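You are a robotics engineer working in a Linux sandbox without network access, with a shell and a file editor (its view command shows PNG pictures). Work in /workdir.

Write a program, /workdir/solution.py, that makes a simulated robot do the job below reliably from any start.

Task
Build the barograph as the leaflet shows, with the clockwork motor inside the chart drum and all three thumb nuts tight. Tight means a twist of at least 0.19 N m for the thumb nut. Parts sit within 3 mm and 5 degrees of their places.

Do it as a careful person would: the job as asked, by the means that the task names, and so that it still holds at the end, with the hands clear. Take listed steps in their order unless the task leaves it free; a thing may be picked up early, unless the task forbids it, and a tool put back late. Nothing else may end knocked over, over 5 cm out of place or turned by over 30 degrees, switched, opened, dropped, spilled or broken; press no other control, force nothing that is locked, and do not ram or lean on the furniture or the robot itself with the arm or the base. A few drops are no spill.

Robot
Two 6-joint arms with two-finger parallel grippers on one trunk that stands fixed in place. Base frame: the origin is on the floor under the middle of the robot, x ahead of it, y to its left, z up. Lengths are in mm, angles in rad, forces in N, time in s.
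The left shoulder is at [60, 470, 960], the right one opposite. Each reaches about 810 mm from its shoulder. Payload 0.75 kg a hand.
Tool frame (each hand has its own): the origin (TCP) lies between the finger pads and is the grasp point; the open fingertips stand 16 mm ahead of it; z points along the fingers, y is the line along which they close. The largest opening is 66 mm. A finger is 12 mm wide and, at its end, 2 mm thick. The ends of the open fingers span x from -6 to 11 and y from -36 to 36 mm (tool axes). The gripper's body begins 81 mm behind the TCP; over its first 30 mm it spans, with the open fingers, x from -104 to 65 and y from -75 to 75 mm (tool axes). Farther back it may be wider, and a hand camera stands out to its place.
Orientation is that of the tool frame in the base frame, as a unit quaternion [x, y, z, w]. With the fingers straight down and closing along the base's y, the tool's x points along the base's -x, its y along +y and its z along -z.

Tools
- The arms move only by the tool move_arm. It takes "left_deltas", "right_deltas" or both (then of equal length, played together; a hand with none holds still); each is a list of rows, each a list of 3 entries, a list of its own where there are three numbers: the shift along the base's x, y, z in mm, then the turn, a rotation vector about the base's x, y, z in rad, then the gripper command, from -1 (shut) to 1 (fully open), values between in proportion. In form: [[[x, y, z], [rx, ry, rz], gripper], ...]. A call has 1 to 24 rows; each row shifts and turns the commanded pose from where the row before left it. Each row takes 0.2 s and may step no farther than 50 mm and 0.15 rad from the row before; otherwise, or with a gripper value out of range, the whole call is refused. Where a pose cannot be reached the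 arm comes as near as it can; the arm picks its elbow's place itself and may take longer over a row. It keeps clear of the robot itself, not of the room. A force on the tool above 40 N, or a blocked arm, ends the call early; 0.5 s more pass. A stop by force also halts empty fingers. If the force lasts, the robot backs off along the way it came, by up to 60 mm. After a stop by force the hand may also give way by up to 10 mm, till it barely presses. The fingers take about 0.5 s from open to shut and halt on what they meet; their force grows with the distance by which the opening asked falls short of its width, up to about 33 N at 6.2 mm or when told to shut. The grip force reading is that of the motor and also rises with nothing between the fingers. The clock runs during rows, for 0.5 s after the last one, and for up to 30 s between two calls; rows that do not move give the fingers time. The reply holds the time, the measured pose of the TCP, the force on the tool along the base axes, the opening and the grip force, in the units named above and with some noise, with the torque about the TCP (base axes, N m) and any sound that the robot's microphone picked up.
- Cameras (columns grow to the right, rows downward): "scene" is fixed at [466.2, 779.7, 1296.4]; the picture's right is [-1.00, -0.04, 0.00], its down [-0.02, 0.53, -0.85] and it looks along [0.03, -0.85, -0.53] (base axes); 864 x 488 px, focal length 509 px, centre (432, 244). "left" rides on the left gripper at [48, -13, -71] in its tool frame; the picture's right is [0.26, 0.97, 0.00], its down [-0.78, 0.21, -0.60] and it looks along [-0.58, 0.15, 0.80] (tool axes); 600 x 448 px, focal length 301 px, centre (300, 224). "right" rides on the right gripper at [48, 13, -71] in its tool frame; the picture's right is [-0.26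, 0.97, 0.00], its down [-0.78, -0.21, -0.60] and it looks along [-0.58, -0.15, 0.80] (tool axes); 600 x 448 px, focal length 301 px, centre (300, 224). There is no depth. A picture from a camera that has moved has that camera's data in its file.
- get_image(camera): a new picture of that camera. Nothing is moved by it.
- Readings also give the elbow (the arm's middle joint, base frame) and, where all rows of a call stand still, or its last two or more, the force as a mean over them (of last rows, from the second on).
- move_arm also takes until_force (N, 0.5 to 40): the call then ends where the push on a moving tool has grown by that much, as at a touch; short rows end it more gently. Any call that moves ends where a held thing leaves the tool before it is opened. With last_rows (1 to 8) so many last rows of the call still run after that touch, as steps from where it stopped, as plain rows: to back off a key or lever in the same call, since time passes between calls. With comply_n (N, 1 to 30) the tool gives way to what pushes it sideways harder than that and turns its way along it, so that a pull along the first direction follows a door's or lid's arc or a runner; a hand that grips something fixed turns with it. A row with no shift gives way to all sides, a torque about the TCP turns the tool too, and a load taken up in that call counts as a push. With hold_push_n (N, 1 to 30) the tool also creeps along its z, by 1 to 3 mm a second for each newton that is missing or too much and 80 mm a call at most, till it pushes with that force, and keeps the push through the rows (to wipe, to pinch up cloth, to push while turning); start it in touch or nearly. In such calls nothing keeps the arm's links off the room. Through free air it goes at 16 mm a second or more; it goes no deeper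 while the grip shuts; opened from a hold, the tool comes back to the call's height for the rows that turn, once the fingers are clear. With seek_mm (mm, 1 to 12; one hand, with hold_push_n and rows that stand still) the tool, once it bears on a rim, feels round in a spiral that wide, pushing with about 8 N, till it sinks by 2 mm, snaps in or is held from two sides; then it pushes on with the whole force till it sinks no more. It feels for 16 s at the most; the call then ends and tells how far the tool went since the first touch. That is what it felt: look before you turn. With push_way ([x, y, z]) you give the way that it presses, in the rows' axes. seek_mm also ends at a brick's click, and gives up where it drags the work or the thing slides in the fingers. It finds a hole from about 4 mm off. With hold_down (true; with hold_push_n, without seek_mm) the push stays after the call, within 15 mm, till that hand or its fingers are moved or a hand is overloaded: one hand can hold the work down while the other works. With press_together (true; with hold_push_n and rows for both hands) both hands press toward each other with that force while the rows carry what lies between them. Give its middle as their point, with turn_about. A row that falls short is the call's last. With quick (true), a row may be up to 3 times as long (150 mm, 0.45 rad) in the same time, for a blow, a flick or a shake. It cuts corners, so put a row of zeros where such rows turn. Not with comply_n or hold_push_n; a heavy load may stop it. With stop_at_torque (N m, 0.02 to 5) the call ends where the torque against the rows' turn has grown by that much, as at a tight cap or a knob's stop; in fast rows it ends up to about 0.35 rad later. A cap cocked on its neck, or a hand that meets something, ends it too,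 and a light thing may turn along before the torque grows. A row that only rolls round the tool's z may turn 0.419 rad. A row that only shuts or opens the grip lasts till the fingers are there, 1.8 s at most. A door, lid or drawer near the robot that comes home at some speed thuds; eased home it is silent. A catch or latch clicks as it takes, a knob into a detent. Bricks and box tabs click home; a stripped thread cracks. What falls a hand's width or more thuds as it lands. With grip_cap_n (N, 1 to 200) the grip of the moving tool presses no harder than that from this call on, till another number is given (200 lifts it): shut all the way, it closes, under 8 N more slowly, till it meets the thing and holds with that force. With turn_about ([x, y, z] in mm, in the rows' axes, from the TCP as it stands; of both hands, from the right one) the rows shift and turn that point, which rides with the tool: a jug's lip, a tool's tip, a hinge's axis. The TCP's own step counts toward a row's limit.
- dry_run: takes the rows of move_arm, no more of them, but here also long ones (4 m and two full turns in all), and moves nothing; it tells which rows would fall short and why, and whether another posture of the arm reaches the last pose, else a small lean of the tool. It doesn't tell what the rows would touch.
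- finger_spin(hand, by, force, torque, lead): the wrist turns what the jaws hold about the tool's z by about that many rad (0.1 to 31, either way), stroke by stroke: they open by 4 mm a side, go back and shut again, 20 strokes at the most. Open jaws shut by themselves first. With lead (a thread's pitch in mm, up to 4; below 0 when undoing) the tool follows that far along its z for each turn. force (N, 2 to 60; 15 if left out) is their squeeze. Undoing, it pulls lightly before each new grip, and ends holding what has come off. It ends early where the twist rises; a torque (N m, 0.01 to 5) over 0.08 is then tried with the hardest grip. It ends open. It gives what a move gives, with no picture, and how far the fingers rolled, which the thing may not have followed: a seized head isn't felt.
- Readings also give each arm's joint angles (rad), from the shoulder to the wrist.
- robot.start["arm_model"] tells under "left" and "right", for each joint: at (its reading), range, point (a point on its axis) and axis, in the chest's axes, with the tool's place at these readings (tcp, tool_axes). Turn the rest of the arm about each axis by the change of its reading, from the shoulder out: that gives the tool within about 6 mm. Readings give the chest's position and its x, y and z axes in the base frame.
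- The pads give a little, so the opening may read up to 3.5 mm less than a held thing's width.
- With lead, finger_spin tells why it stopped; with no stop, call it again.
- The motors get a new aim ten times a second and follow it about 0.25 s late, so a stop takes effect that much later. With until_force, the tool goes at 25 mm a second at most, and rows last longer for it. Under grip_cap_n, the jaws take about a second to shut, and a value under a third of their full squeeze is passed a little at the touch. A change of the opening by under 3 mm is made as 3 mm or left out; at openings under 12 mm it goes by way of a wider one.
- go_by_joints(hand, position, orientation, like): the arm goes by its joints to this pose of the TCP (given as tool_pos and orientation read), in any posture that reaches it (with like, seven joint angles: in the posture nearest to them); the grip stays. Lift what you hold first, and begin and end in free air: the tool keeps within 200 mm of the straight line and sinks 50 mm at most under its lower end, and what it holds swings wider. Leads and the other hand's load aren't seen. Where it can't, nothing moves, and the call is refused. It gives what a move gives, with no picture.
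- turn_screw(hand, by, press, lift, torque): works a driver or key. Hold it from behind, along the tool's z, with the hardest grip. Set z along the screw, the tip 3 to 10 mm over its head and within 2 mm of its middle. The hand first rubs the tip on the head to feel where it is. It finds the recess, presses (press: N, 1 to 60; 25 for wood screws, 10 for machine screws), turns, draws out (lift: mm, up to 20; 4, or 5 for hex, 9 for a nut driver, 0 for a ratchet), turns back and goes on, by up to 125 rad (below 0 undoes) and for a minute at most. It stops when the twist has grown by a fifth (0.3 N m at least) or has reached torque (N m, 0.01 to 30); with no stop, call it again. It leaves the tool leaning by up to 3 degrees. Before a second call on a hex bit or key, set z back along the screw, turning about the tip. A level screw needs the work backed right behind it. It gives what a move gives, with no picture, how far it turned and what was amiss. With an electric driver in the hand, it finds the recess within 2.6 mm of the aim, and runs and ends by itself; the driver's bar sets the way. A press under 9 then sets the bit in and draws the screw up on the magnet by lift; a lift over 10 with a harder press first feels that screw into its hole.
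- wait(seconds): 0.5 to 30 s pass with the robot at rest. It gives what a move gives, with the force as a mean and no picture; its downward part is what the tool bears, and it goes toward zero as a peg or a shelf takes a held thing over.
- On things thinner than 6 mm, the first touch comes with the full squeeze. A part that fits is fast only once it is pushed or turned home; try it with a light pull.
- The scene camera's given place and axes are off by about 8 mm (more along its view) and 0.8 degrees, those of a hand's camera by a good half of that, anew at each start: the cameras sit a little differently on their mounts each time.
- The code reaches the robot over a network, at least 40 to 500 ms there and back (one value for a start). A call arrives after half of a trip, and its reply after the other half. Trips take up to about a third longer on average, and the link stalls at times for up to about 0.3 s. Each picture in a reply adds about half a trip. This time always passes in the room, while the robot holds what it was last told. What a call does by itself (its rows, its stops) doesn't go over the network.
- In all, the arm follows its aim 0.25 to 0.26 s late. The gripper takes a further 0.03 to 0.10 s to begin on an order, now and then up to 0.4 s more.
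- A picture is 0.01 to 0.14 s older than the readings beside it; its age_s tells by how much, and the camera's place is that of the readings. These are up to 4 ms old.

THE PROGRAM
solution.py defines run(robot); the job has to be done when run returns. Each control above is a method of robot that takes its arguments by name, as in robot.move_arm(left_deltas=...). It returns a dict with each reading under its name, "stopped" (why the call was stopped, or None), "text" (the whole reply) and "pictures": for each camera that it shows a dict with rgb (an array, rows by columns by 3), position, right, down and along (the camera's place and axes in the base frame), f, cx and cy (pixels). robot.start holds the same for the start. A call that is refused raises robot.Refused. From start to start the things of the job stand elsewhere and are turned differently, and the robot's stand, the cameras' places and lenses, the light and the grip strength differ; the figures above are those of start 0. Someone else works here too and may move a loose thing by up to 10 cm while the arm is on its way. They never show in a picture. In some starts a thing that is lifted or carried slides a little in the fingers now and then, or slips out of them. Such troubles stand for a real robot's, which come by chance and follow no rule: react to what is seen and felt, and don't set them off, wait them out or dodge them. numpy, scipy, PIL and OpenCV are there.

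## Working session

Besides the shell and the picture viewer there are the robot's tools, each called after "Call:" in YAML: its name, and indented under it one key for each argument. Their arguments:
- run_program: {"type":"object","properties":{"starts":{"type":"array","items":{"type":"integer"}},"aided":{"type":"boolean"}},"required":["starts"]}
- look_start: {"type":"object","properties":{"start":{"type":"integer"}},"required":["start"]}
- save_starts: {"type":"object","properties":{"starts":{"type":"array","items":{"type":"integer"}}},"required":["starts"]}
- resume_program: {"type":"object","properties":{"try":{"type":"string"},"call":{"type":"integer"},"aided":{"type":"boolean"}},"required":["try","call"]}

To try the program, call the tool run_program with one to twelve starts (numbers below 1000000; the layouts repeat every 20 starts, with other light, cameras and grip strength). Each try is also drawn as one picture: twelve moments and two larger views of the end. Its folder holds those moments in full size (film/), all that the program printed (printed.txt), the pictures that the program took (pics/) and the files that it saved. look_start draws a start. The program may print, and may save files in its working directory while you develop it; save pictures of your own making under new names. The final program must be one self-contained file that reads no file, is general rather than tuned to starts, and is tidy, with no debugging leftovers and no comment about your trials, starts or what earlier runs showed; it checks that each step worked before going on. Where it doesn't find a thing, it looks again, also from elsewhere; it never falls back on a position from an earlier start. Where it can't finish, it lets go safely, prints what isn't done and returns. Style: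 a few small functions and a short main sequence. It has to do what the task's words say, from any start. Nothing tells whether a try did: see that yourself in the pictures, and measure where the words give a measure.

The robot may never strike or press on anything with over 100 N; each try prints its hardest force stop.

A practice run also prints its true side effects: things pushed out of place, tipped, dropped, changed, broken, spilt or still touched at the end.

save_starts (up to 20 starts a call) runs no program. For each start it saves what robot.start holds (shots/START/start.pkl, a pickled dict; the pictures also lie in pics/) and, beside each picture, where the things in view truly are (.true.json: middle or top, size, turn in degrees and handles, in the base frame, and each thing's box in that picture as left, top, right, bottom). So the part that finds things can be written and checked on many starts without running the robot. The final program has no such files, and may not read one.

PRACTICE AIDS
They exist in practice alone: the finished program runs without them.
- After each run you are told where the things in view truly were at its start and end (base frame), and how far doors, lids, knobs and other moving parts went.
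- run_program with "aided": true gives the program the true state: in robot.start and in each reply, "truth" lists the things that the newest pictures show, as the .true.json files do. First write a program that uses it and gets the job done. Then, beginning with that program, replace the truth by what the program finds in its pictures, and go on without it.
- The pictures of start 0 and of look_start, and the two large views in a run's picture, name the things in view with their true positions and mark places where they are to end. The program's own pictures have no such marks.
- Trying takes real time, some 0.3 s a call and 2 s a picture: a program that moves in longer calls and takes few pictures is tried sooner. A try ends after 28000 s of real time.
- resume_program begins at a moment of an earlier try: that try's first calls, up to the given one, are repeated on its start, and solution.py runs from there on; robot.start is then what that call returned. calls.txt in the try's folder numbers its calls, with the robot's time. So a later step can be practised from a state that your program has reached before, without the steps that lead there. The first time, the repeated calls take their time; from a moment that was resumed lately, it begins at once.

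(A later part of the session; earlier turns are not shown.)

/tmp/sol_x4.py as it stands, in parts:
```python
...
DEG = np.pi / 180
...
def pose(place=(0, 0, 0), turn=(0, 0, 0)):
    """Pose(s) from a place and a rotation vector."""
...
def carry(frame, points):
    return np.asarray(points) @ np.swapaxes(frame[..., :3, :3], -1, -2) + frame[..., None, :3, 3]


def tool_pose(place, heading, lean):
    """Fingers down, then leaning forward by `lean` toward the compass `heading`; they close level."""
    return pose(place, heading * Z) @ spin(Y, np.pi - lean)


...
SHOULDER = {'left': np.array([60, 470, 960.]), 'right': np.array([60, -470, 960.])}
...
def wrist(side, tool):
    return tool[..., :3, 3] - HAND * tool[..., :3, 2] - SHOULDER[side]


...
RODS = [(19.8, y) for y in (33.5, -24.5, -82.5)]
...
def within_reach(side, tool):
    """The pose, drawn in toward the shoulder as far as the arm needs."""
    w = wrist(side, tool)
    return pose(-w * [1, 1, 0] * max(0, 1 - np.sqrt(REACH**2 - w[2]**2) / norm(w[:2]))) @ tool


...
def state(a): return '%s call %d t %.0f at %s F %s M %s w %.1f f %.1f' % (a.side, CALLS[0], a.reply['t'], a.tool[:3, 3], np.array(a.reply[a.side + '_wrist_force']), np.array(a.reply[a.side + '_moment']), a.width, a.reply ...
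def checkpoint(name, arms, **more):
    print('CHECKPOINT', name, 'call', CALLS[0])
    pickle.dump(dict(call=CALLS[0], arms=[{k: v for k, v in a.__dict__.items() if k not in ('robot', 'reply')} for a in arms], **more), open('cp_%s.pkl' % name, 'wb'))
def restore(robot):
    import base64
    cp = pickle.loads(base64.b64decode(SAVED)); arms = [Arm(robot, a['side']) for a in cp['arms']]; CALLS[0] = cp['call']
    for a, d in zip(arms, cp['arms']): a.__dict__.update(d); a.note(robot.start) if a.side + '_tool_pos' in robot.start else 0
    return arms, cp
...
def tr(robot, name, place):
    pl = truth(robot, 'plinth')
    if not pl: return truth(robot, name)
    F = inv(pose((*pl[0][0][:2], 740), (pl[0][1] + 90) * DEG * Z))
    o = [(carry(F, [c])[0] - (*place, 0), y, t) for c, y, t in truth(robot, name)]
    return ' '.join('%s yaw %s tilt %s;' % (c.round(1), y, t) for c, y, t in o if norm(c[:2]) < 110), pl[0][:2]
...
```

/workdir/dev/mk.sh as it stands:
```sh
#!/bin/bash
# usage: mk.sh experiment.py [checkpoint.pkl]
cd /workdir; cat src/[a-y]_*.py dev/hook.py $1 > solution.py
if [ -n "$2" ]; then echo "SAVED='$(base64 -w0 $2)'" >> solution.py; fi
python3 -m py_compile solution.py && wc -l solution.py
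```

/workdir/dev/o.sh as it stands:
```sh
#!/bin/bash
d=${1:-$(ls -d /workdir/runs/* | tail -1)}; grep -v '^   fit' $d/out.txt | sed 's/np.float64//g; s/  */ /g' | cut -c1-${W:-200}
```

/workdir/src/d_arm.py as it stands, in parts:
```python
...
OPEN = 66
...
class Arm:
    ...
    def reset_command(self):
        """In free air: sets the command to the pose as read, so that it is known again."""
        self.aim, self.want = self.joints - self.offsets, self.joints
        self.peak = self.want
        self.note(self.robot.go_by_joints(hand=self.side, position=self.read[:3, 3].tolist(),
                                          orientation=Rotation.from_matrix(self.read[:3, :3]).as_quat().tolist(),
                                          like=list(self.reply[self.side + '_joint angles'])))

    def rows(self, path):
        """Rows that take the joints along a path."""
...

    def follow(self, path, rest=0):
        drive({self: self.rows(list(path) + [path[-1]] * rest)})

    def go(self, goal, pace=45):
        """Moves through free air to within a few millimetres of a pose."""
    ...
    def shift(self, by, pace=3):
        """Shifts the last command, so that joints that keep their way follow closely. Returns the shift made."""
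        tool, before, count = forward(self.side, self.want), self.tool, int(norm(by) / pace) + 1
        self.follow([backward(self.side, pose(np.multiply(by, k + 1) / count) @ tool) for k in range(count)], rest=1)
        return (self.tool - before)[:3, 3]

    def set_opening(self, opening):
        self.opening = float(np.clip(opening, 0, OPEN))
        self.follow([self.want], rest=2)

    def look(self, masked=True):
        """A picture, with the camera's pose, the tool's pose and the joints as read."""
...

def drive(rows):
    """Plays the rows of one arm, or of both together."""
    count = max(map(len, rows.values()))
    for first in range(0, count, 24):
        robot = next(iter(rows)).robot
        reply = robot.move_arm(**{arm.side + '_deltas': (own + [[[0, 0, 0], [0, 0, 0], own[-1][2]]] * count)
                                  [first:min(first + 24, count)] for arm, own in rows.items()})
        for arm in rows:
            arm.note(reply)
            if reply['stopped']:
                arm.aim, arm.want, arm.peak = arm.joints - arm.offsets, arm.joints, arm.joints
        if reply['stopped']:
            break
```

```bash
cd /workdir; W=500 dev/o.sh | grep -v '^left_\|^chest'
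```

```text
[{'name': 'thumb nut', 'centre': [515.0, -25.0, 851.0], 'size': [26.0, 26.0, 14.0], 'yaw': -35.0, 'tilt': 0, 'foot_top_z': [844.0, 858.0]}, {'name': 'thumb nut', 'centre': [451.0, -313.0, 755.0], 'size': [26.0, 26.0, 14.0], 'yaw': -99.0, 'tilt': 0, 'foot_top_z': [748.0, 762.0]}, {'name': 'thumb nut', 'centre': [487.0, 419.0, 755.0], 'size': [26.0, 26.0, 14.0], 'yaw': -94.0, 'tilt': 0, 'foot_top_z': [748.0, 762.0]}]
down right call 354 t 576 at [521.25 -26.3 865.13] F [-5.3 -3.5 6.3] M [-0.17 0.16 0.02] w 25.0 f 24.7 [ 0.8 -0.9 111. ] yaw -35.0 tilt 0; [[844.0, 858.0]]
down right call 356 t 578 at [521.35 -26.2 865.04] F [-5. -3.2 9. ] M [-0.21 0.25 0.02] w 25.0 f 25.5 [ 0.8 -0.9 111. ] yaw -35.0 tilt 0; [[844.0, 858.0]]
down right call 358 t 579 at [522.04 -25.72 864.07] F [ 1.7 2.2 12. ] M [-0.25 0.19 0.02] w 25.0 f 25.0 [ 0.8 -0.9 111. ] yaw -35.0 tilt 0; [[844.0, 858.0]]
down right call 360 t 581 at [522.04 -25.62 864.17] F [-3.8 -3.7 11.6] M [-0.24 0.19 0.01] w 25.0 f 24.7 [ 0.8 -0.9 111. ] yaw -35.0 tilt 0; [[844.0, 858.0]]
[{'name': 'thumb nut', 'centre': [515.0, -25.0, 851.0], 'size': [26.0, 26.0, 14.0], 'yaw': -35.0, 'tilt': 0, 'foot_top_z': [844.0, 858.0]}, {'name': 'thumb nut', 'centre': [451.0, -313.0, 755.0], 'size': [26.0, 26.0, 14.0], 'yaw': -99.0, 'tilt': 0, 'foot_top_z': [748.0, 762.0]}, {'name': 'thumb nut', 'centre': [487.0, 419.0, 755.0], 'size': [26.0, 26.0, 14.0], 'yaw': -94.0, 'tilt': 0, 'foot_top_z': [748.0, 762.0]}]
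cw30 right call 362 t 583 at [521.95 -25.04 863.85] F [-15.8 -16.8 6.7] M [ 0.14 -0.08 0.04] w 25.0 f 25.1 [ 0.8 -0.9 111. ] yaw -64.0 tilt 0; [[844.0, 858.0]]
cw20 right call 364 t 585 at [521.71 -24.5 863.85] F [-15.9 -17. 6.2] M [ 0.11 -0.01 0.12] w 25.0 f 25.2 [ 0.8 -0.9 111. ] yaw -84.0 tilt 0; [[844.0, 858.0]]
pull right call 366 t 587 at [518.92 -25.57 864.83] F [ -7.6 -8.8 -14.1] M [ 0.07 -0.18 0.06] w 25.0 f 25.0 [ 0.2 -0.5 112. ] yaw -85.0 tilt 1; [[844.0, 859.0]]
back right call 368 t 588 at [520.95 -25.32 861.98] F [-3.5 -2.7 9.2] M [0.09 0.01 0.05] w 25.0 f 25.1 [ 0.2 -0.5 111. ] yaw -85.0 tilt 0; [[844.0, 858.0]]
open right call 370 t 590 at [521.04 -24.92 860.99] F [ 8.7 10.4 2.2] M [-0.19 0.11 -0.04] w 39.9 f 0.0 [ 0.2 -0.5 111. ] yaw -85.0 tilt 0; [[844.0, 858.0]]
 STOPPED 371 the grip shut on nothing
 TEXT 371 fingers rolled: 1.71
 TEXT 371 strokes: 4
 TEXT 371 stopped: the grip shut on nothing
t: 635.5
right_tool_pos: [507.6, -23.7, 871.8]
right_orientation: [0.863, 0.474, 0.161, 0.072]
right_wrist_force: [4.5, 6.2, 2.0]
right_mean force: [3.98, 5.88, 2.55]
right_moment: [-0.05, 0.13, -0.05]
right_grip_width: 0.0
right_finger_force: 11.3
right_joint angles: [0.862, 0.972, 0.0, 0.667, -0.26, 1.255, 3.049]
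right_elbow: [243.0, -256.0, 1079.9]
fingers rolled: 1.71
strokes: 4
stopped: the grip shut on nothing
spin right call 372 t 636 at [512.14 -16.26 872.69] F [4.5 6.2 2. ] M [-0.05 0.13 -0.05] w 0.0 f 11.3 [ 0.2 -0.5 110. ] yaw -157.0 tilt 0; [[843.0, 857.0]]
 STOPPED 373 the jaws are shut, and hold nothing
 TEXT 373 fingers rolled: 0.0
 TEXT 373 strokes: 0
 TEXT 373 stopped: the jaws are shut, and hold nothing
t: 637.7
right_tool_pos: [507.6, -23.7, 871.8]
right_orientation: [0.863, 0.474, 0.161, 0.072]
right_wrist_force: [4.6, 5.1, 2.0]
right_mean force: [3.9, 5.55, 2.25]
right_moment: [-0.07, 0.1, -0.02]
right_grip_width: 0.0
right_finger_force: 11.8
right_joint angles: [0.862, 0.972, 0.0, 0.667, -0.26, 1.255, 3.049]
right_elbow: [243.0, -256.0, 1079.9]
fingers rolled: 0.0
strokes: 0
stopped: the jaws are shut, and hold nothing
spin right call 374 t 638 at [512.14 -16.26 872.69] F [4.6 5.1 2. ] M [-0.07 0.1 -0.02] w 0.0 f 11.8 [ 0.2 -0.5 110. ] yaw -157.0 tilt 0; [[843.0, 857.0]]
real 224 s cpu 0 s calls 374 pics 11
```

```bash
cd /workdir; python3 - <<'E'
p='/workdir/src/d_arm.py'; s=open(p).read()
s=s.replace("def follow(self, path, rest=0):\n        drive({self: self.rows(list(path) + [path[-1]] * rest)})","def follow(self, path, rest=0, **options):\n        drive({self: self.rows(list(path) + [path[-1]] * rest)}, **options)")
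s=s.replace("def drive(rows):","def drive(rows, **options):").replace("for arm, own in rows.items()})","for arm, own in rows.items()}, **options)")
s=s.replace("""    def set_opening(self, opening):
        self.opening = float(np.clip(opening, 0, OPEN))
        self.follow([self.want], rest=2)""","""    def set_opening(self, opening, **options):
        self.opening = float(np.clip(opening, 0, OPEN))
        self.follow([self.want], **options)""")
open(p,'w').write(s)
E
cat > dev/x6.py <<'E'
def main(robot):
    arms, cp = restore(robot); L, R = arms; a = R
    def show(t): a.look(); print(t, state(a), tr(robot, 'nut', RODS[1]))
    Mz = lambda: np.dot(a.reply['right_moment'], a.tool[:3, 2])
    centre = carry(a.tool, [[7.34, 0, 20.5]])[0] + 9 * Z
    a.set_opening(40); a.shift(25 * Z); a.reset_command(); show('released')
    out = np.arctan2(*(centre - SHOULDER['right'])[1::-1]); P = np.array([1.5, 0, 11])
    for lean in np.arange(0, 30) * DEG:
        T = tool_pose(0 * X, out, lean); T[:3, 3] = centre - T[:3, :3] @ P
        if norm(wrist('right', T)) < 598: break
    print('lean', lean / DEG)
    a.go(within_reach('right', pose(25 * Z) @ T), 10)
    for up in (12, 5, 0): a.shift((T - a.tool)[:3, 3] + up * Z)
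    print('err', (a.tool - T)[:3, 3]); show('at')
    checkpoint('spin', arms)
    e5 = np.eye(6)[5]
    def roll(to, **k): a.follow([a.want + (to - a.want[5]) * e5], **k)
    a.opening = 36
    for stroke in range(16):
        roll(-2.0); a.set_opening(0, grip_cap_n=10); log = []
        for to in (-1.2, -.4, .4, 1.2, 2.0):
            roll(to); log.append('%.2f/%.0f/%.1f' % (Mz(), norm(a.reply['right_wrist_force'][:2]), a.width))
            if abs(Mz()) > .13: break
        tight = abs(Mz()) > .13
        a.set_opening(36); print(log); show(stroke)
        if stroke % 3 == 2: a.shift(-1.8 * Z)
        if tight: break
    checkpoint('seated', arms)
E
dev/mk.sh dev/x6.py runs/015_start1/cp_nut.pkl
```

```text
749 solution.py
```

Call:
resume_program:
  try: "015_start1"
  call: 352
  aided: true

```text
start 1: the program ran to its end; ended at 638 s after 55 calls; force stops 0; side effects: bg capsule4 is still touched; picture: runs/018_start1/film.png
truly, at the start (base frame, mm): aneroid capsule middle [476.0, 276.0, 754.0], turned -94.0 degrees; aneroid capsule middle [482.0, 346.0, 754.0], turned -94.0 degrees; aneroid capsule middle [551.0, 270.0, 754.0], turned -94.0 degrees; aneroid capsule middle [556.0, 340.0, 754.0], turned -94.0 degrees; aneroid capsule middle [562.0, 410.0, 754.0], turned -94.0 degrees; brass pillar middle [665.0, -284.0, 794.0], turned -99.0 degrees; brass pillar middle [655.0, -344.0, 794.0], turned -99.0 degrees; cross beam middle [516.0, -326.0, 760.0], turned -99.0 degrees; clockwork motor middle [656.0, 262.0, 772.0], turned -94.0 degrees; chart drum middle [664.0, 372.0, 796.0], turned -94.0 degrees; pen arm middle [580.0, -352.0, 770.0], turned -99.0 degrees; ink bottle middle [441.0, -384.0, 771.0], turned -99.0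 degrees; thumb nut middle [462.0, -251.0, 755.0], turned -99.0 degrees; thumb nut middle [453.0, -310.0, 755.0], turned -99.0 degrees; thumb nut middle [487.0, 419.0, 755.0], turned -94.0 degrees; barograph plinth middle [592.0, 0.0, 812.0], turned -90.0 degrees
truly, at the end (base frame, mm): aneroid capsule middle [514.0, -26.0, 784.0], turned 125.0 degrees; aneroid capsule middle [514.0, -26.0, 796.0], turned 125.0 degrees; aneroid capsule middle [514.0, -26.0, 808.0], turned -133.0 degrees; aneroid capsule middle [514.0, -26.0, 820.0], turned -132.0 degrees; aneroid capsule middle [514.0, -26.0, 832.0], turned -147.0 degrees; brass pillar middle [662.0, -285.0, 794.0], turned -99.0 degrees; brass pillar middle [653.0, -345.0, 794.0], turned -99.0 degrees; cross beam middle [514.0, -328.0, 760.0], turned -99.0 degrees; clockwork motor middle [656.0, 263.0, 772.0], turned -94.0 degrees; chart drum middle [664.0, 372.0, 796.0], turned -94.0 degrees; pen arm middle [578.0, -353.0, 770.0], turned -99.0 degrees; ink bottle middle [540.0, -129.0, 793.0], turned 12.0 degrees; thumb nut middle [514.0, -26.0, 850.0], turned 90.0 degrees; thumb nut middle [451.0, -313.0, 755.0], turned -99.0 degrees; thumb nut middle [487.0, 419.0, 755.0], turned -94.0 degrees; barograph plinth middle [494.0, -1.0, 812.0], turned -90.0 degrees
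```

```bash
cd /workdir; W=500 dev/o.sh | grep -v '^left_\|^chest'
```

```text
released right call 356 t 580 at [522.27 -27.56 886.27] F [-1.5 -1. 2.9] M [ 0.11 -0.05 0. ] w 39.9 f 0.1 ('[ 0.8 -0.9 111. ] yaw -35.0 tilt 0;', ([494.0, 0.0, 812.0], -89.0))
lean 14.999999999999998
err [-0.51 0.59 -1.55]
at right call 361 t 587 at [520.22 -25.99 861.95] F [3.5 3.3 3.6] M [-0.11 0.19 0. ] w 39.9 f 0.1 ('[ 0.8 -0.9 111. ] yaw -35.0 tilt 0;', ([494.0, 0.0, 812.0], -89.0))
CHECKPOINT spin call 361
['-0.09/8/25.6', '-0.03/14/25.0', '-0.07/5/24.8', '-0.13/8/25.4', '-0.07/14/25.4']
0 right call 370 t 604 at [521.61 -26.58 857.41] F [12. 11.1 6.4] M [-0.27 0.23 -0.01] w 36.5 f 0.5 ('[ 0.2 -0.5 110. ] yaw 95.0 tilt 0;', ([494.0, -1.0, 812.0], -90.0))
 TEXT 371 right hand out of reach, approached as far as the arm can: row 8 (row 8: joint 6 at its end (1 is at the shoulder); short by 1.0 mm and 0.052 rad)
 TEXT 373 right hand out of reach, approached as far as the arm can: row 1 (row 1: joint 6 at its end (1 is at the shoulder); short by 1.0 mm and 0.122 rad)
 TEXT 374 right hand out of reach, approached as far as the arm can: row 1 (row 1: joint 6 at its end (1 is at the shoulder); short by 1.0 mm and 0.122 rad)
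 TEXT 375 right hand out of reach, approached as far as the arm can: row 1 (row 1: joint 6 at its end (1 is at the shoulder); short by 1.0 mm and 0.122 rad)
 TEXT 376 right hand out of reach, approached as far as the arm can: row 1 (row 1: joint 6 at its end (1 is at the shoulder); short by 1.0 mm and 0.122 rad)
 TEXT 377 right hand out of reach, approached as far as the arm can: row 1 (row 1: joint 6 at its end (1 is at the shoulder); short by 1.0 mm and 0.122 rad)
['-0.02/17/25.0', '-0.08/15/25.0', '-0.01/7/24.8', '-0.06/10/24.8', '-0.09/5/24.8']
1 right call 379 t 613 at [519.69 -27.65 854.09] F [10. 8.8 2.8] M [-0.15 0.12 0.02] w 35.7 f 0.0 ('[ 0.2 -0.5 110. ] yaw 94.0 tilt 0;', ([494.0, -1.0, 812.0], -90.0))
 TEXT 380 right hand out of reach, approached as far as the arm can: row 1 (row 1: joint 6 at its end (1 is at the shoulder); short by 6.0 mm and 0.14 rad)
 TEXT 382 right hand out of reach, approached as far as the arm can: row 1 (row 1: joint 6 at its end (1 is at the shoulder); short by 1.0 mm and 0.122 rad)
 TEXT 383 right hand out of reach, approached as far as the arm can: row 1 (row 1: joint 6 at its end (1 is at the shoulder); short by 1.0 mm and 0.122 rad)
 TEXT 384 right hand out of reach, approached as far as the arm can: row 1 (row 1: joint 6 at its end (1 is at the shoulder); short by 1.0 mm and 0.122 rad)
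 TEXT 385 right hand out of reach, approached as far as the arm can: row 1 (row 1: joint 6 at its end (1 is at the shoulder); short by 1.0 mm and 0.122 rad)
 TEXT 386 right hand out of reach, approached as far as the arm can: row 1 (row 1: joint 6 at its end (1 is at the shoulder); short by 1.0 mm and 0.122 rad)
['-0.05/2/24.8', '-0.08/10/24.8', '-0.05/13/25.0', '-0.03/18/25.0', '-0.02/17/25.0']
2 right call 388 t 621 at [519.77 -27.85 859.14] F [-3. -2.8 0.1] M [-0.11 0.18 0.03] w 35.9 f 0.0 ('[ 0.2 -0.5 110. ] yaw 92.0 tilt 0;', ([494.0, -1.0, 812.0], -90.0))
 TEXT 390 right hand out of reach, approached as far as the arm can: row 1 (row 1: joint 6 at its end (1 is at the shoulder); short by 1.0 mm and 0.14 rad)
 TEXT 392 right hand out of reach, approached as far as the arm can: row 1 (row 1: joint 6 at its end (1 is at the shoulder); short by 1.0 mm and 0.122 rad)
 TEXT 393 right hand out of reach, approached as far as the arm can: row 1 (row 1: joint 6 at its end (1 is at the shoulder); short by 1.0 mm and 0.122 rad)
 TEXT 394 right hand out of reach, approached as far as the arm can: row 1 (row 1: joint 6 at its end (1 is at the shoulder); short by 1.0 mm and 0.122 rad)
 TEXT 395 right hand out of reach, approached as far as the arm can: row 1 (row 1: joint 6 at its end (1 is at the shoulder); short by 1.0 mm and 0.122 rad)
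 TEXT 396 right hand out of reach, approached as far as the arm can: row 1 (row 1: joint 6 at its end (1 is at the shoulder); short by 1.0 mm and 0.122 rad)
['-0.02/11/24.8', '-0.07/16/24.8', '-0.07/17/24.8', '-0.09/19/25.0', '-0.06/21/24.8']
3 right call 398 t 630 at [518.86 -27.65 854.46] F [-0.5 -0.8 1.2] M [-0.12 0.17 -0.02] w 35.7 f 0.1 ('[ 0.2 -0.5 110. ] yaw 91.0 tilt 0;', ([494.0, -1.0, 812.0], -90.0))
 TEXT 399 right hand out of reach, approached as far as the arm can: row 1 (row 1: joint 6 at its end (1 is at the shoulder); short by 10.0 mm and 0.157 rad)
 TEXT 401 right hand out of reach, approached as far as the arm can: row 1 (row 1: joint 6 at its end (1 is at the shoulder); short by 1.0 mm and 0.122 rad)
 TEXT 402 right hand out of reach, approached as far as the arm can: row 1 (row 1: joint 6 at its end (1 is at the shoulder); short by 1.0 mm and 0.122 rad)
 TEXT 403 right hand out of reach, approached as far as the arm can: row 1 (row 1: joint 6 at its end (1 is at the shoulder); short by 1.0 mm and 0.122 rad)
 TEXT 404 right hand out of reach, approached as far as the arm can: row 1 (row 1: joint 6 at its end (1 is at the shoulder); short by 1.0 mm and 0.122 rad)
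 TEXT 405 right hand out of reach, approached as far as the arm can: row 1 (row 1: joint 6 at its end (1 is at the shoulder); short by 1.0 mm and 0.122 rad)
['-0.08/6/24.8', '-0.10/7/24.8', '-0.06/19/24.8', '-0.10/20/24.8', '-0.14/19/24.8']
4 right call 407 t 638 at [518.71 -27.42 854.6 ] F [-9.5 -8.4 0.1] M [ 0.07 -0.23 -0.02] w 35.7 f 0.0 ('[ 0.2 -0.5 110. ] yaw 90.0 tilt 0;', ([494.0, -1.0, 812.0], -90.0))
CHECKPOINT seated call 407
real 271 s cpu 0 s calls 407 pics 7
```

```bash
cd /workdir; ls; ls src dev runs; wc -l src/*; cat src/a_geo.py src/b_vis.py
```

```text
__pycache__
dev
pics
runs
shots
solution.py
src
start0
dev:
arm0.py
ba.py
base0.py
eng0.py
fit0.py
geom.py
hook.py
kcal.py
kin.py
lib.py
mk.sh
mont.py
o.sh
t.py
t2.py
t3.py
t4.py
t5.py
t6.py
t7.py
t8.py
tracks.py
tru.py
tune.py
x1.py
x2.py
x3.py
x4.py
x5.py
x6.py
zoom.py

runs:
002_start1
003_start0
004_start0
005_start0
005_start12
005_start3
006_start0
007_start2
008_start0
009_start0
009_start1
009_start7
009_start9
010_start1
011_start1
012_start1
012_start7
012_start9
013_start1
014_start1
015_start1
016_start1
017_start1
018_start1

src:
a_geo.py
b_vis.py
c_shapes.py
d_arm.py
e_cal.py
f_plan.py
g_work.py
   72 src/a_geo.py
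  154 src/b_vis.py
   65 src/c_shapes.py
  125 src/d_arm.py
   75 src/e_cal.py
   46 src/f_plan.py
  108 src/g_work.py
  645 total
import cv2
import numpy as np
from numpy.linalg import inv, norm
from scipy.optimize import least_squares
from scipy.spatial import ConvexHull
from scipy.spatial.transform import Rotation

X, Y, Z = np.eye(3)
DEG = np.pi / 180


# ---------------------------------------------------------------- poses (4 x 4, mm)

def pose(place=(0, 0, 0), turn=(0, 0, 0)):
    """Pose(s) from a place and a rotation vector."""
    place, turn = np.broadcast_arrays(np.asarray(place, float), np.asarray(turn, float))
    out = np.zeros(place.shape[:-1] + (4, 4))
    out[..., :3, :3] = Rotation.from_rotvec(turn.reshape(-1, 3).copy()).as_matrix().reshape(place.shape + (3,))
    out[..., :3, 3], out[..., 3, 3] = place, 1
    return out


def spin(axis, angle):
    return pose(turn=np.multiply.outer(angle, axis))


def from_six(six):
    return pose(six[..., :3], six[..., 3:])


def to_six(frame):
    return np.concatenate([frame[..., :3, 3], Rotation.from_matrix(frame[..., :3, :3]).as_rotvec()], -1)


def carry(frame, points):
    return np.asarray(points) @ np.swapaxes(frame[..., :3, :3], -1, -2) + frame[..., None, :3, 3]


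def tool_pose(place, heading, lean):
    """Fingers down, then leaning forward by `lean` toward the compass `heading`; they close level."""
    return pose(place, heading * Z) @ spin(Y, np.pi - lean)


# ---------------------------------------------------------------- the arms' geometry

UPPER_ARM, FOREARM, HAND, ELBOW_OFFSET = 305.9, 300.0, 199.7, 0.1974
SHOULDER = {'left': np.array([60, 470, 960.]), 'right': np.array([60, -470, 960.])}
MIRROR = {'left': -1, 'right': 1}


def forward(side, joints):
    """Tool pose(s) at these six joint angles."""
    q, s = np.moveaxis(joints, -1, 0), MIRROR[side]
    return (pose(SHOULDER[side]) @ spin(Z, s * q[0]) @ spin(Y, q[1] + ELBOW_OFFSET) @ pose(UPPER_ARM * Z)
            @ spin(Y, q[2] - ELBOW_OFFSET) @ pose(FOREARM * Z) @ spin(Z, s * q[3]) @ spin(Y, q[4])
            @ spin(Z, s * q[5]) @ pose(HAND * Z))


def wrist(side, tool):
    return tool[..., :3, 3] - HAND * tool[..., :3, 2] - SHOULDER[side]


def backward(side, tool):
    """Joint angles (elbow up) for tool pose(s)."""
    w, s = wrist(side, tool), MIRROR[side]
    bend = np.arccos(np.clip(((w * w).sum(-1) - UPPER_ARM**2 - FOREARM**2) / (2 * UPPER_ARM * FOREARM), -1, 1))
    waist = np.arctan2(w[..., 1], w[..., 0])
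    rise = (np.arctan2(norm(w[..., :2], axis=-1), w[..., 2])
            - np.arctan2(FOREARM * np.sin(bend), UPPER_ARM + FOREARM * np.cos(bend)))
    m = np.moveaxis(inv(spin(Z, waist) @ spin(Y, rise + bend)) @ tool, (-2, -1), (0, 1))
    return np.stack([s * waist, rise - ELBOW_OFFSET, bend + ELBOW_OFFSET, s * np.arctan2(m[1, 2], m[0, 2]),
                     np.arccos(m[2, 2].clip(-1, 1)), s * np.arctan2(m[2, 1], -m[2, 0])], -1)

# ---------------------------------------------------------------- shapes made of convex solids

ANY, ON_RED, RED, DARK = range(4)   # an outline shows as any change, or as this change of log colour
TINTS = np.array([[0, 0, 0], [-3, 3, 0], [3, -3, 0], [-.6, -.6, -.6]], 'f4')


class Solid:
    """A convex body: corners, face planes, and points along its edges with the faces that meet there."""

    def __init__(self, corners, tint=ANY, show='all'):
        hull = ConvexHull(corners)
        self.corners, self.planes = hull.points, np.unique(hull.equations.round(4), axis=0)
        face, corner = np.nonzero(hull.neighbors > np.arange(len(hull.neighbors))[:, None])
        one, two = hull.equations[face, :3], hull.equations[hull.neighbors[face, corner], :3]
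        a, b = (hull.points[hull.simplices[face, (corner + k) % 3]] for k in (1, 2))
        kind = np.where(abs(a - b)[:, 2] > 0.01, 'side', np.where(a[:, 2] > hull.points[:, 2].mean(), 'top', 'foot'))
        count = np.ceil(norm(a - b, axis=1) / 4).astype(int)
        count *= ((one * two).sum(1) < 0.9999) & np.array([show == 'all' or k in show for k in kind])
        i = np.repeat(np.arange(len(count)), count)
        along = (np.arange(len(i)) - np.repeat(np.cumsum(count) - count, count) + 0.5) / count[i]
        self.edges = np.c_[a[i] + along[:, None] * (b - a)[i], one[i], two[i],
                           norm(a - b, axis=1)[i] / count[i], np.full(len(i), tint)]


def rod(radius, z0, z1, at=(0, 0), top_radius=None, **looks):
    a = np.linspace(0, 2 * np.pi, 24 + 4 * int(radius / 5), endpoint=False)
    return Solid(np.vstack([np.c_[at[0] + r * np.cos(a), at[1] + r * np.sin(a), z + 0 * a]
                            for r, z in ((radius, z0), (top_radius or radius, z1))]), **looks)


def block(half_x, half_y, z0, z1, at=(0, 0), **looks):
    return Solid([(at[0] + x, at[1] + y, z) for x in (-half_x, half_x) for y in (-half_y, half_y)
                  for z in (z0, z1)], **looks)


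def outline(shape, eye):
    """The edge points of a shape that are seen from `eye`: place, direction, length, tint."""
    e = np.vstack([s.edges for s in shape])
    one, two = (((eye - e[:, :3]) * e[:, k:k + 3]).sum(1) > 0 for k in (3, 6))
    crease = ((e[:, 3:6] * e[:, 6:9]).sum(1) < 0.8) & (e[:, 10] < ON_RED)
    way = np.cross(e[:, 3:6], e[:, 6:9]) * np.where(one, 1, -1)[:, None]
    e = np.c_[e[:, :3], way / norm(way, axis=1, keepdims=True), e[:, 9:]][(one != two) | (one & crease)]
    for s in shape:
        at_point = e[:, :3] @ s.planes[:, :3].T + s.planes[:, 3] + 0.1
        slope = s.planes[:, :3] @ eye + s.planes[:, 3] + 0.1 - at_point
        crossing = -at_point / np.where(abs(slope) < 1e-9, 1e-9, slope)
        e = e[np.where(slope < 0, crossing, 0).max(1).clip(0) >= np.where(slope >= 0, crossing, 1).min(1)]
    return e


# ---------------------------------------------------------------- fitting a shape to a picture

def contrast(change, tint):
    grey = change.mean(-1, keepdims=True)
    return np.where(tint.any(-1), (change * tint).sum(-1).clip(0), norm(2 * change - grey, axis=-1))


class View:
    """A picture as colour gradients, with a mask of what the fingers and their load leave free."""

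    def __init__(self, picture):
        self.rgb, self.focal = picture['rgb'], picture['f']
        self.centre = np.array([picture['cx'], picture['cy']]) - 0.5
        smooth = cv2.GaussianBlur(np.log(self.rgb.astype('f4') + 20), (0, 0), 0.9)
        self.slopes = [cv2.Sobel(smooth, -1, dx, 1 - dx, scale=1 / 8) for dx in (1, 0)]
        self.free = np.pad(np.ones(np.array(self.rgb.shape[:2]) - 6, 'f4'), 3)
        self.fields = {}

    def pixels(self, points):
        return points[..., :2] / points[..., 2:].clip(3) * self.focal + self.centre

    def cover(self, solids, frame, margin):
        for s in solids:
            hull = cv2.convexHull(self.pixels(carry(frame, s.corners)).round().astype('i4'))
            cv2.fillConvexPoly(self.free, hull, 0)
            cv2.polylines(self.free, [hull], True, 0, 2 * margin)
        self.fields = {}

    def project(self, edges, frame):
        """Pixel, inward normal and weight of each edge point, for pose(s) in the camera's frame."""
        points = carry(frame, edges[:, :3])
        at = self.pixels(points)
        way = (self.pixels(points + edges[:, 3:6] @ np.swapaxes(frame[..., :3, :3], -1, -2)) - at)
        size = norm(way, axis=-1, keepdims=True) + 1e-9
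        return at, way[..., ::-1] * [1, -1] / size, (size[..., 0] * edges[:, 6] / 4).clip(0, 1)

    def field(self, tint, blur):
        """How much more edge than usual lies near each pixel, for 16 directions."""
        if (tint, 0) not in self.fields:
            e = np.array([contrast(self.slopes[0] * float(np.cos(a)) + self.slopes[1] * float(np.sin(a)), TINTS[tint])
                          for a in np.arange(16) * np.pi / 8])
            e = (e - 1.5 * np.maximum(np.roll(e, 4, 0), np.roll(e, -4, 0))).clip(0)
            self.fields[tint, 0] = np.moveaxis(e**2 / (e**2 + 0.06**2) * self.free, 0, 2).astype('f4', order='C')
        if (tint, blur) not in self.fields:
            near = cv2.GaussianBlur(self.fields[tint, 0], (0, 0), blur) * blur**0.5
            self.fields[tint, blur] = (near - cv2.blur(near, (8 * blur + 1,) * 2)) * self.free[..., None]
        return self.fields[tint, blur]

    def score(self, edges, frames, blur):
        at, normal, weight = self.project(edges, frames)
        col, row = (at[..., k].round().astype(int).clip(0, self.free.shape[1 - k] - 1) for k in (0, 1))
        way = (np.arctan2(normal[..., 1], normal[..., 0]) * 8 / np.pi).round().astype(int) % 16
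        return sum((self.field(int(t), blur)[row, col, way] * weight)[:, edges[:, 7] == t].sum(1)
                   for t in np.unique(edges[:, 7]))

    def search(self, shape, frame, basis, seed=0):
        """The likeliest offset, in units of `basis`, found by sampling ever closer round the best guesses."""
        rng, edges = np.random.default_rng(seed), outline(shape, inv(frame)[:3, 3])
        share = min(1, 200 / len(edges))
        edges = edges[rng.random(len(edges)) < share]
        guesses = rng.normal(size=(4000, len(basis)))
        for blur in (8, 8, 4, 4, 2, 2, 1):
            merit = self.score(edges, frame @ from_six(guesses @ basis), blur) - 0.2 * share * (guesses**2).sum(1)
            best = guesses[np.argsort(-merit)[:40]]
            steps = rng.multivariate_normal(0 * best[0], 0.4 * np.cov(best.T) + 1e-5 * np.eye(len(basis)), 1200)
            guesses = np.vstack([best, best[rng.integers(40, size=1200)] + steps * rng.uniform(.2, 1, (1200, 1))])
        return best[0]

    def nearest_edges(self, at, normal, tints, reach):
        """For each point: how far along its normal the best edge lies, how clear it is, and if it is in sight."""
        steps = np.arange(-reach, reach + 0.1, 0.5)
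        change = 0
        for side in (-1.5, 0, 1.5):
            p = (at[:, None] + steps[:, None] * normal[:, None] + side * normal[:, None, ::-1] * [1, -1]).astype('f4')
            change += sum(cv2.remap(self.slopes[k], p, None, cv2.INTER_LINEAR) * normal[:, None, k:k + 1] for k in (0, 1))
        free = cv2.remap(self.free, p, None, cv2.INTER_NEAREST).min(1)
        g = contrast(change / 3, TINTS[tints.astype(int), None])
        a, b, c = g[:, :-2], g[:, 1:-1], g[:, 2:]
        clear = b**2 / (b**2 + 0.04**2) * ((b > a) & (b >= c))
        offset = steps[1:-1] + (0.25 * (a - c) / np.minimum(a - 2 * b + c, -1e-6)).clip(-1, 1)
        pick = np.arange(len(at)), np.argmax(clear * np.exp(-(steps[1:-1] / reach)**2), 1)
        return offset[pick], clear[pick], free

    def fit(self, shape, frame, spread, wide=False, seed=0):
        """Fits a shape's pose in the camera's frame, given a guess and its covariance (in the shape's axes).
        Returns the pose, its covariance and the share of the visible outline that lies on edges."""
        basis = np.linalg.cholesky(spread + 1e-12 * np.eye(6)).T
        x = self.search(shape, frame, basis, seed) if wide else np.zeros(6)
        for reach in (3, 3, 2, 2, 2) if wide else (6, 5, 4, 3, 3, 2, 2):
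            now = frame @ from_six(x @ basis)
            edges = outline(shape, inv(now)[:3, 3])
            at, normal, weight = self.project(edges, now)
            offset, clear, free = self.nearest_edges(at, normal, edges[:, 7], reach)
            nudged = self.project(edges, frame @ from_six((x + 1e-3 * np.eye(6)) @ basis))[0]
            slope, step = ((nudged - at) * normal).sum(-1).T / 1e-3, np.zeros(6)
            for _ in range(6):
                trust = weight * free * clear / (1 + ((offset - slope @ step) / (0.4 * reach))**2)**2
                firmness = slope.T @ (slope * trust[:, None]) + np.eye(6)
                step = np.linalg.solve(firmness, slope.T @ (trust * offset) - x)
            x = x + step
        self.last = edges, at + offset[:, None] * normal, normal, trust, weight * free
        return frame @ from_six(x @ basis), basis.T @ inv(firmness) @ basis, trust.sum() / ((weight * free).sum() + 8)
```

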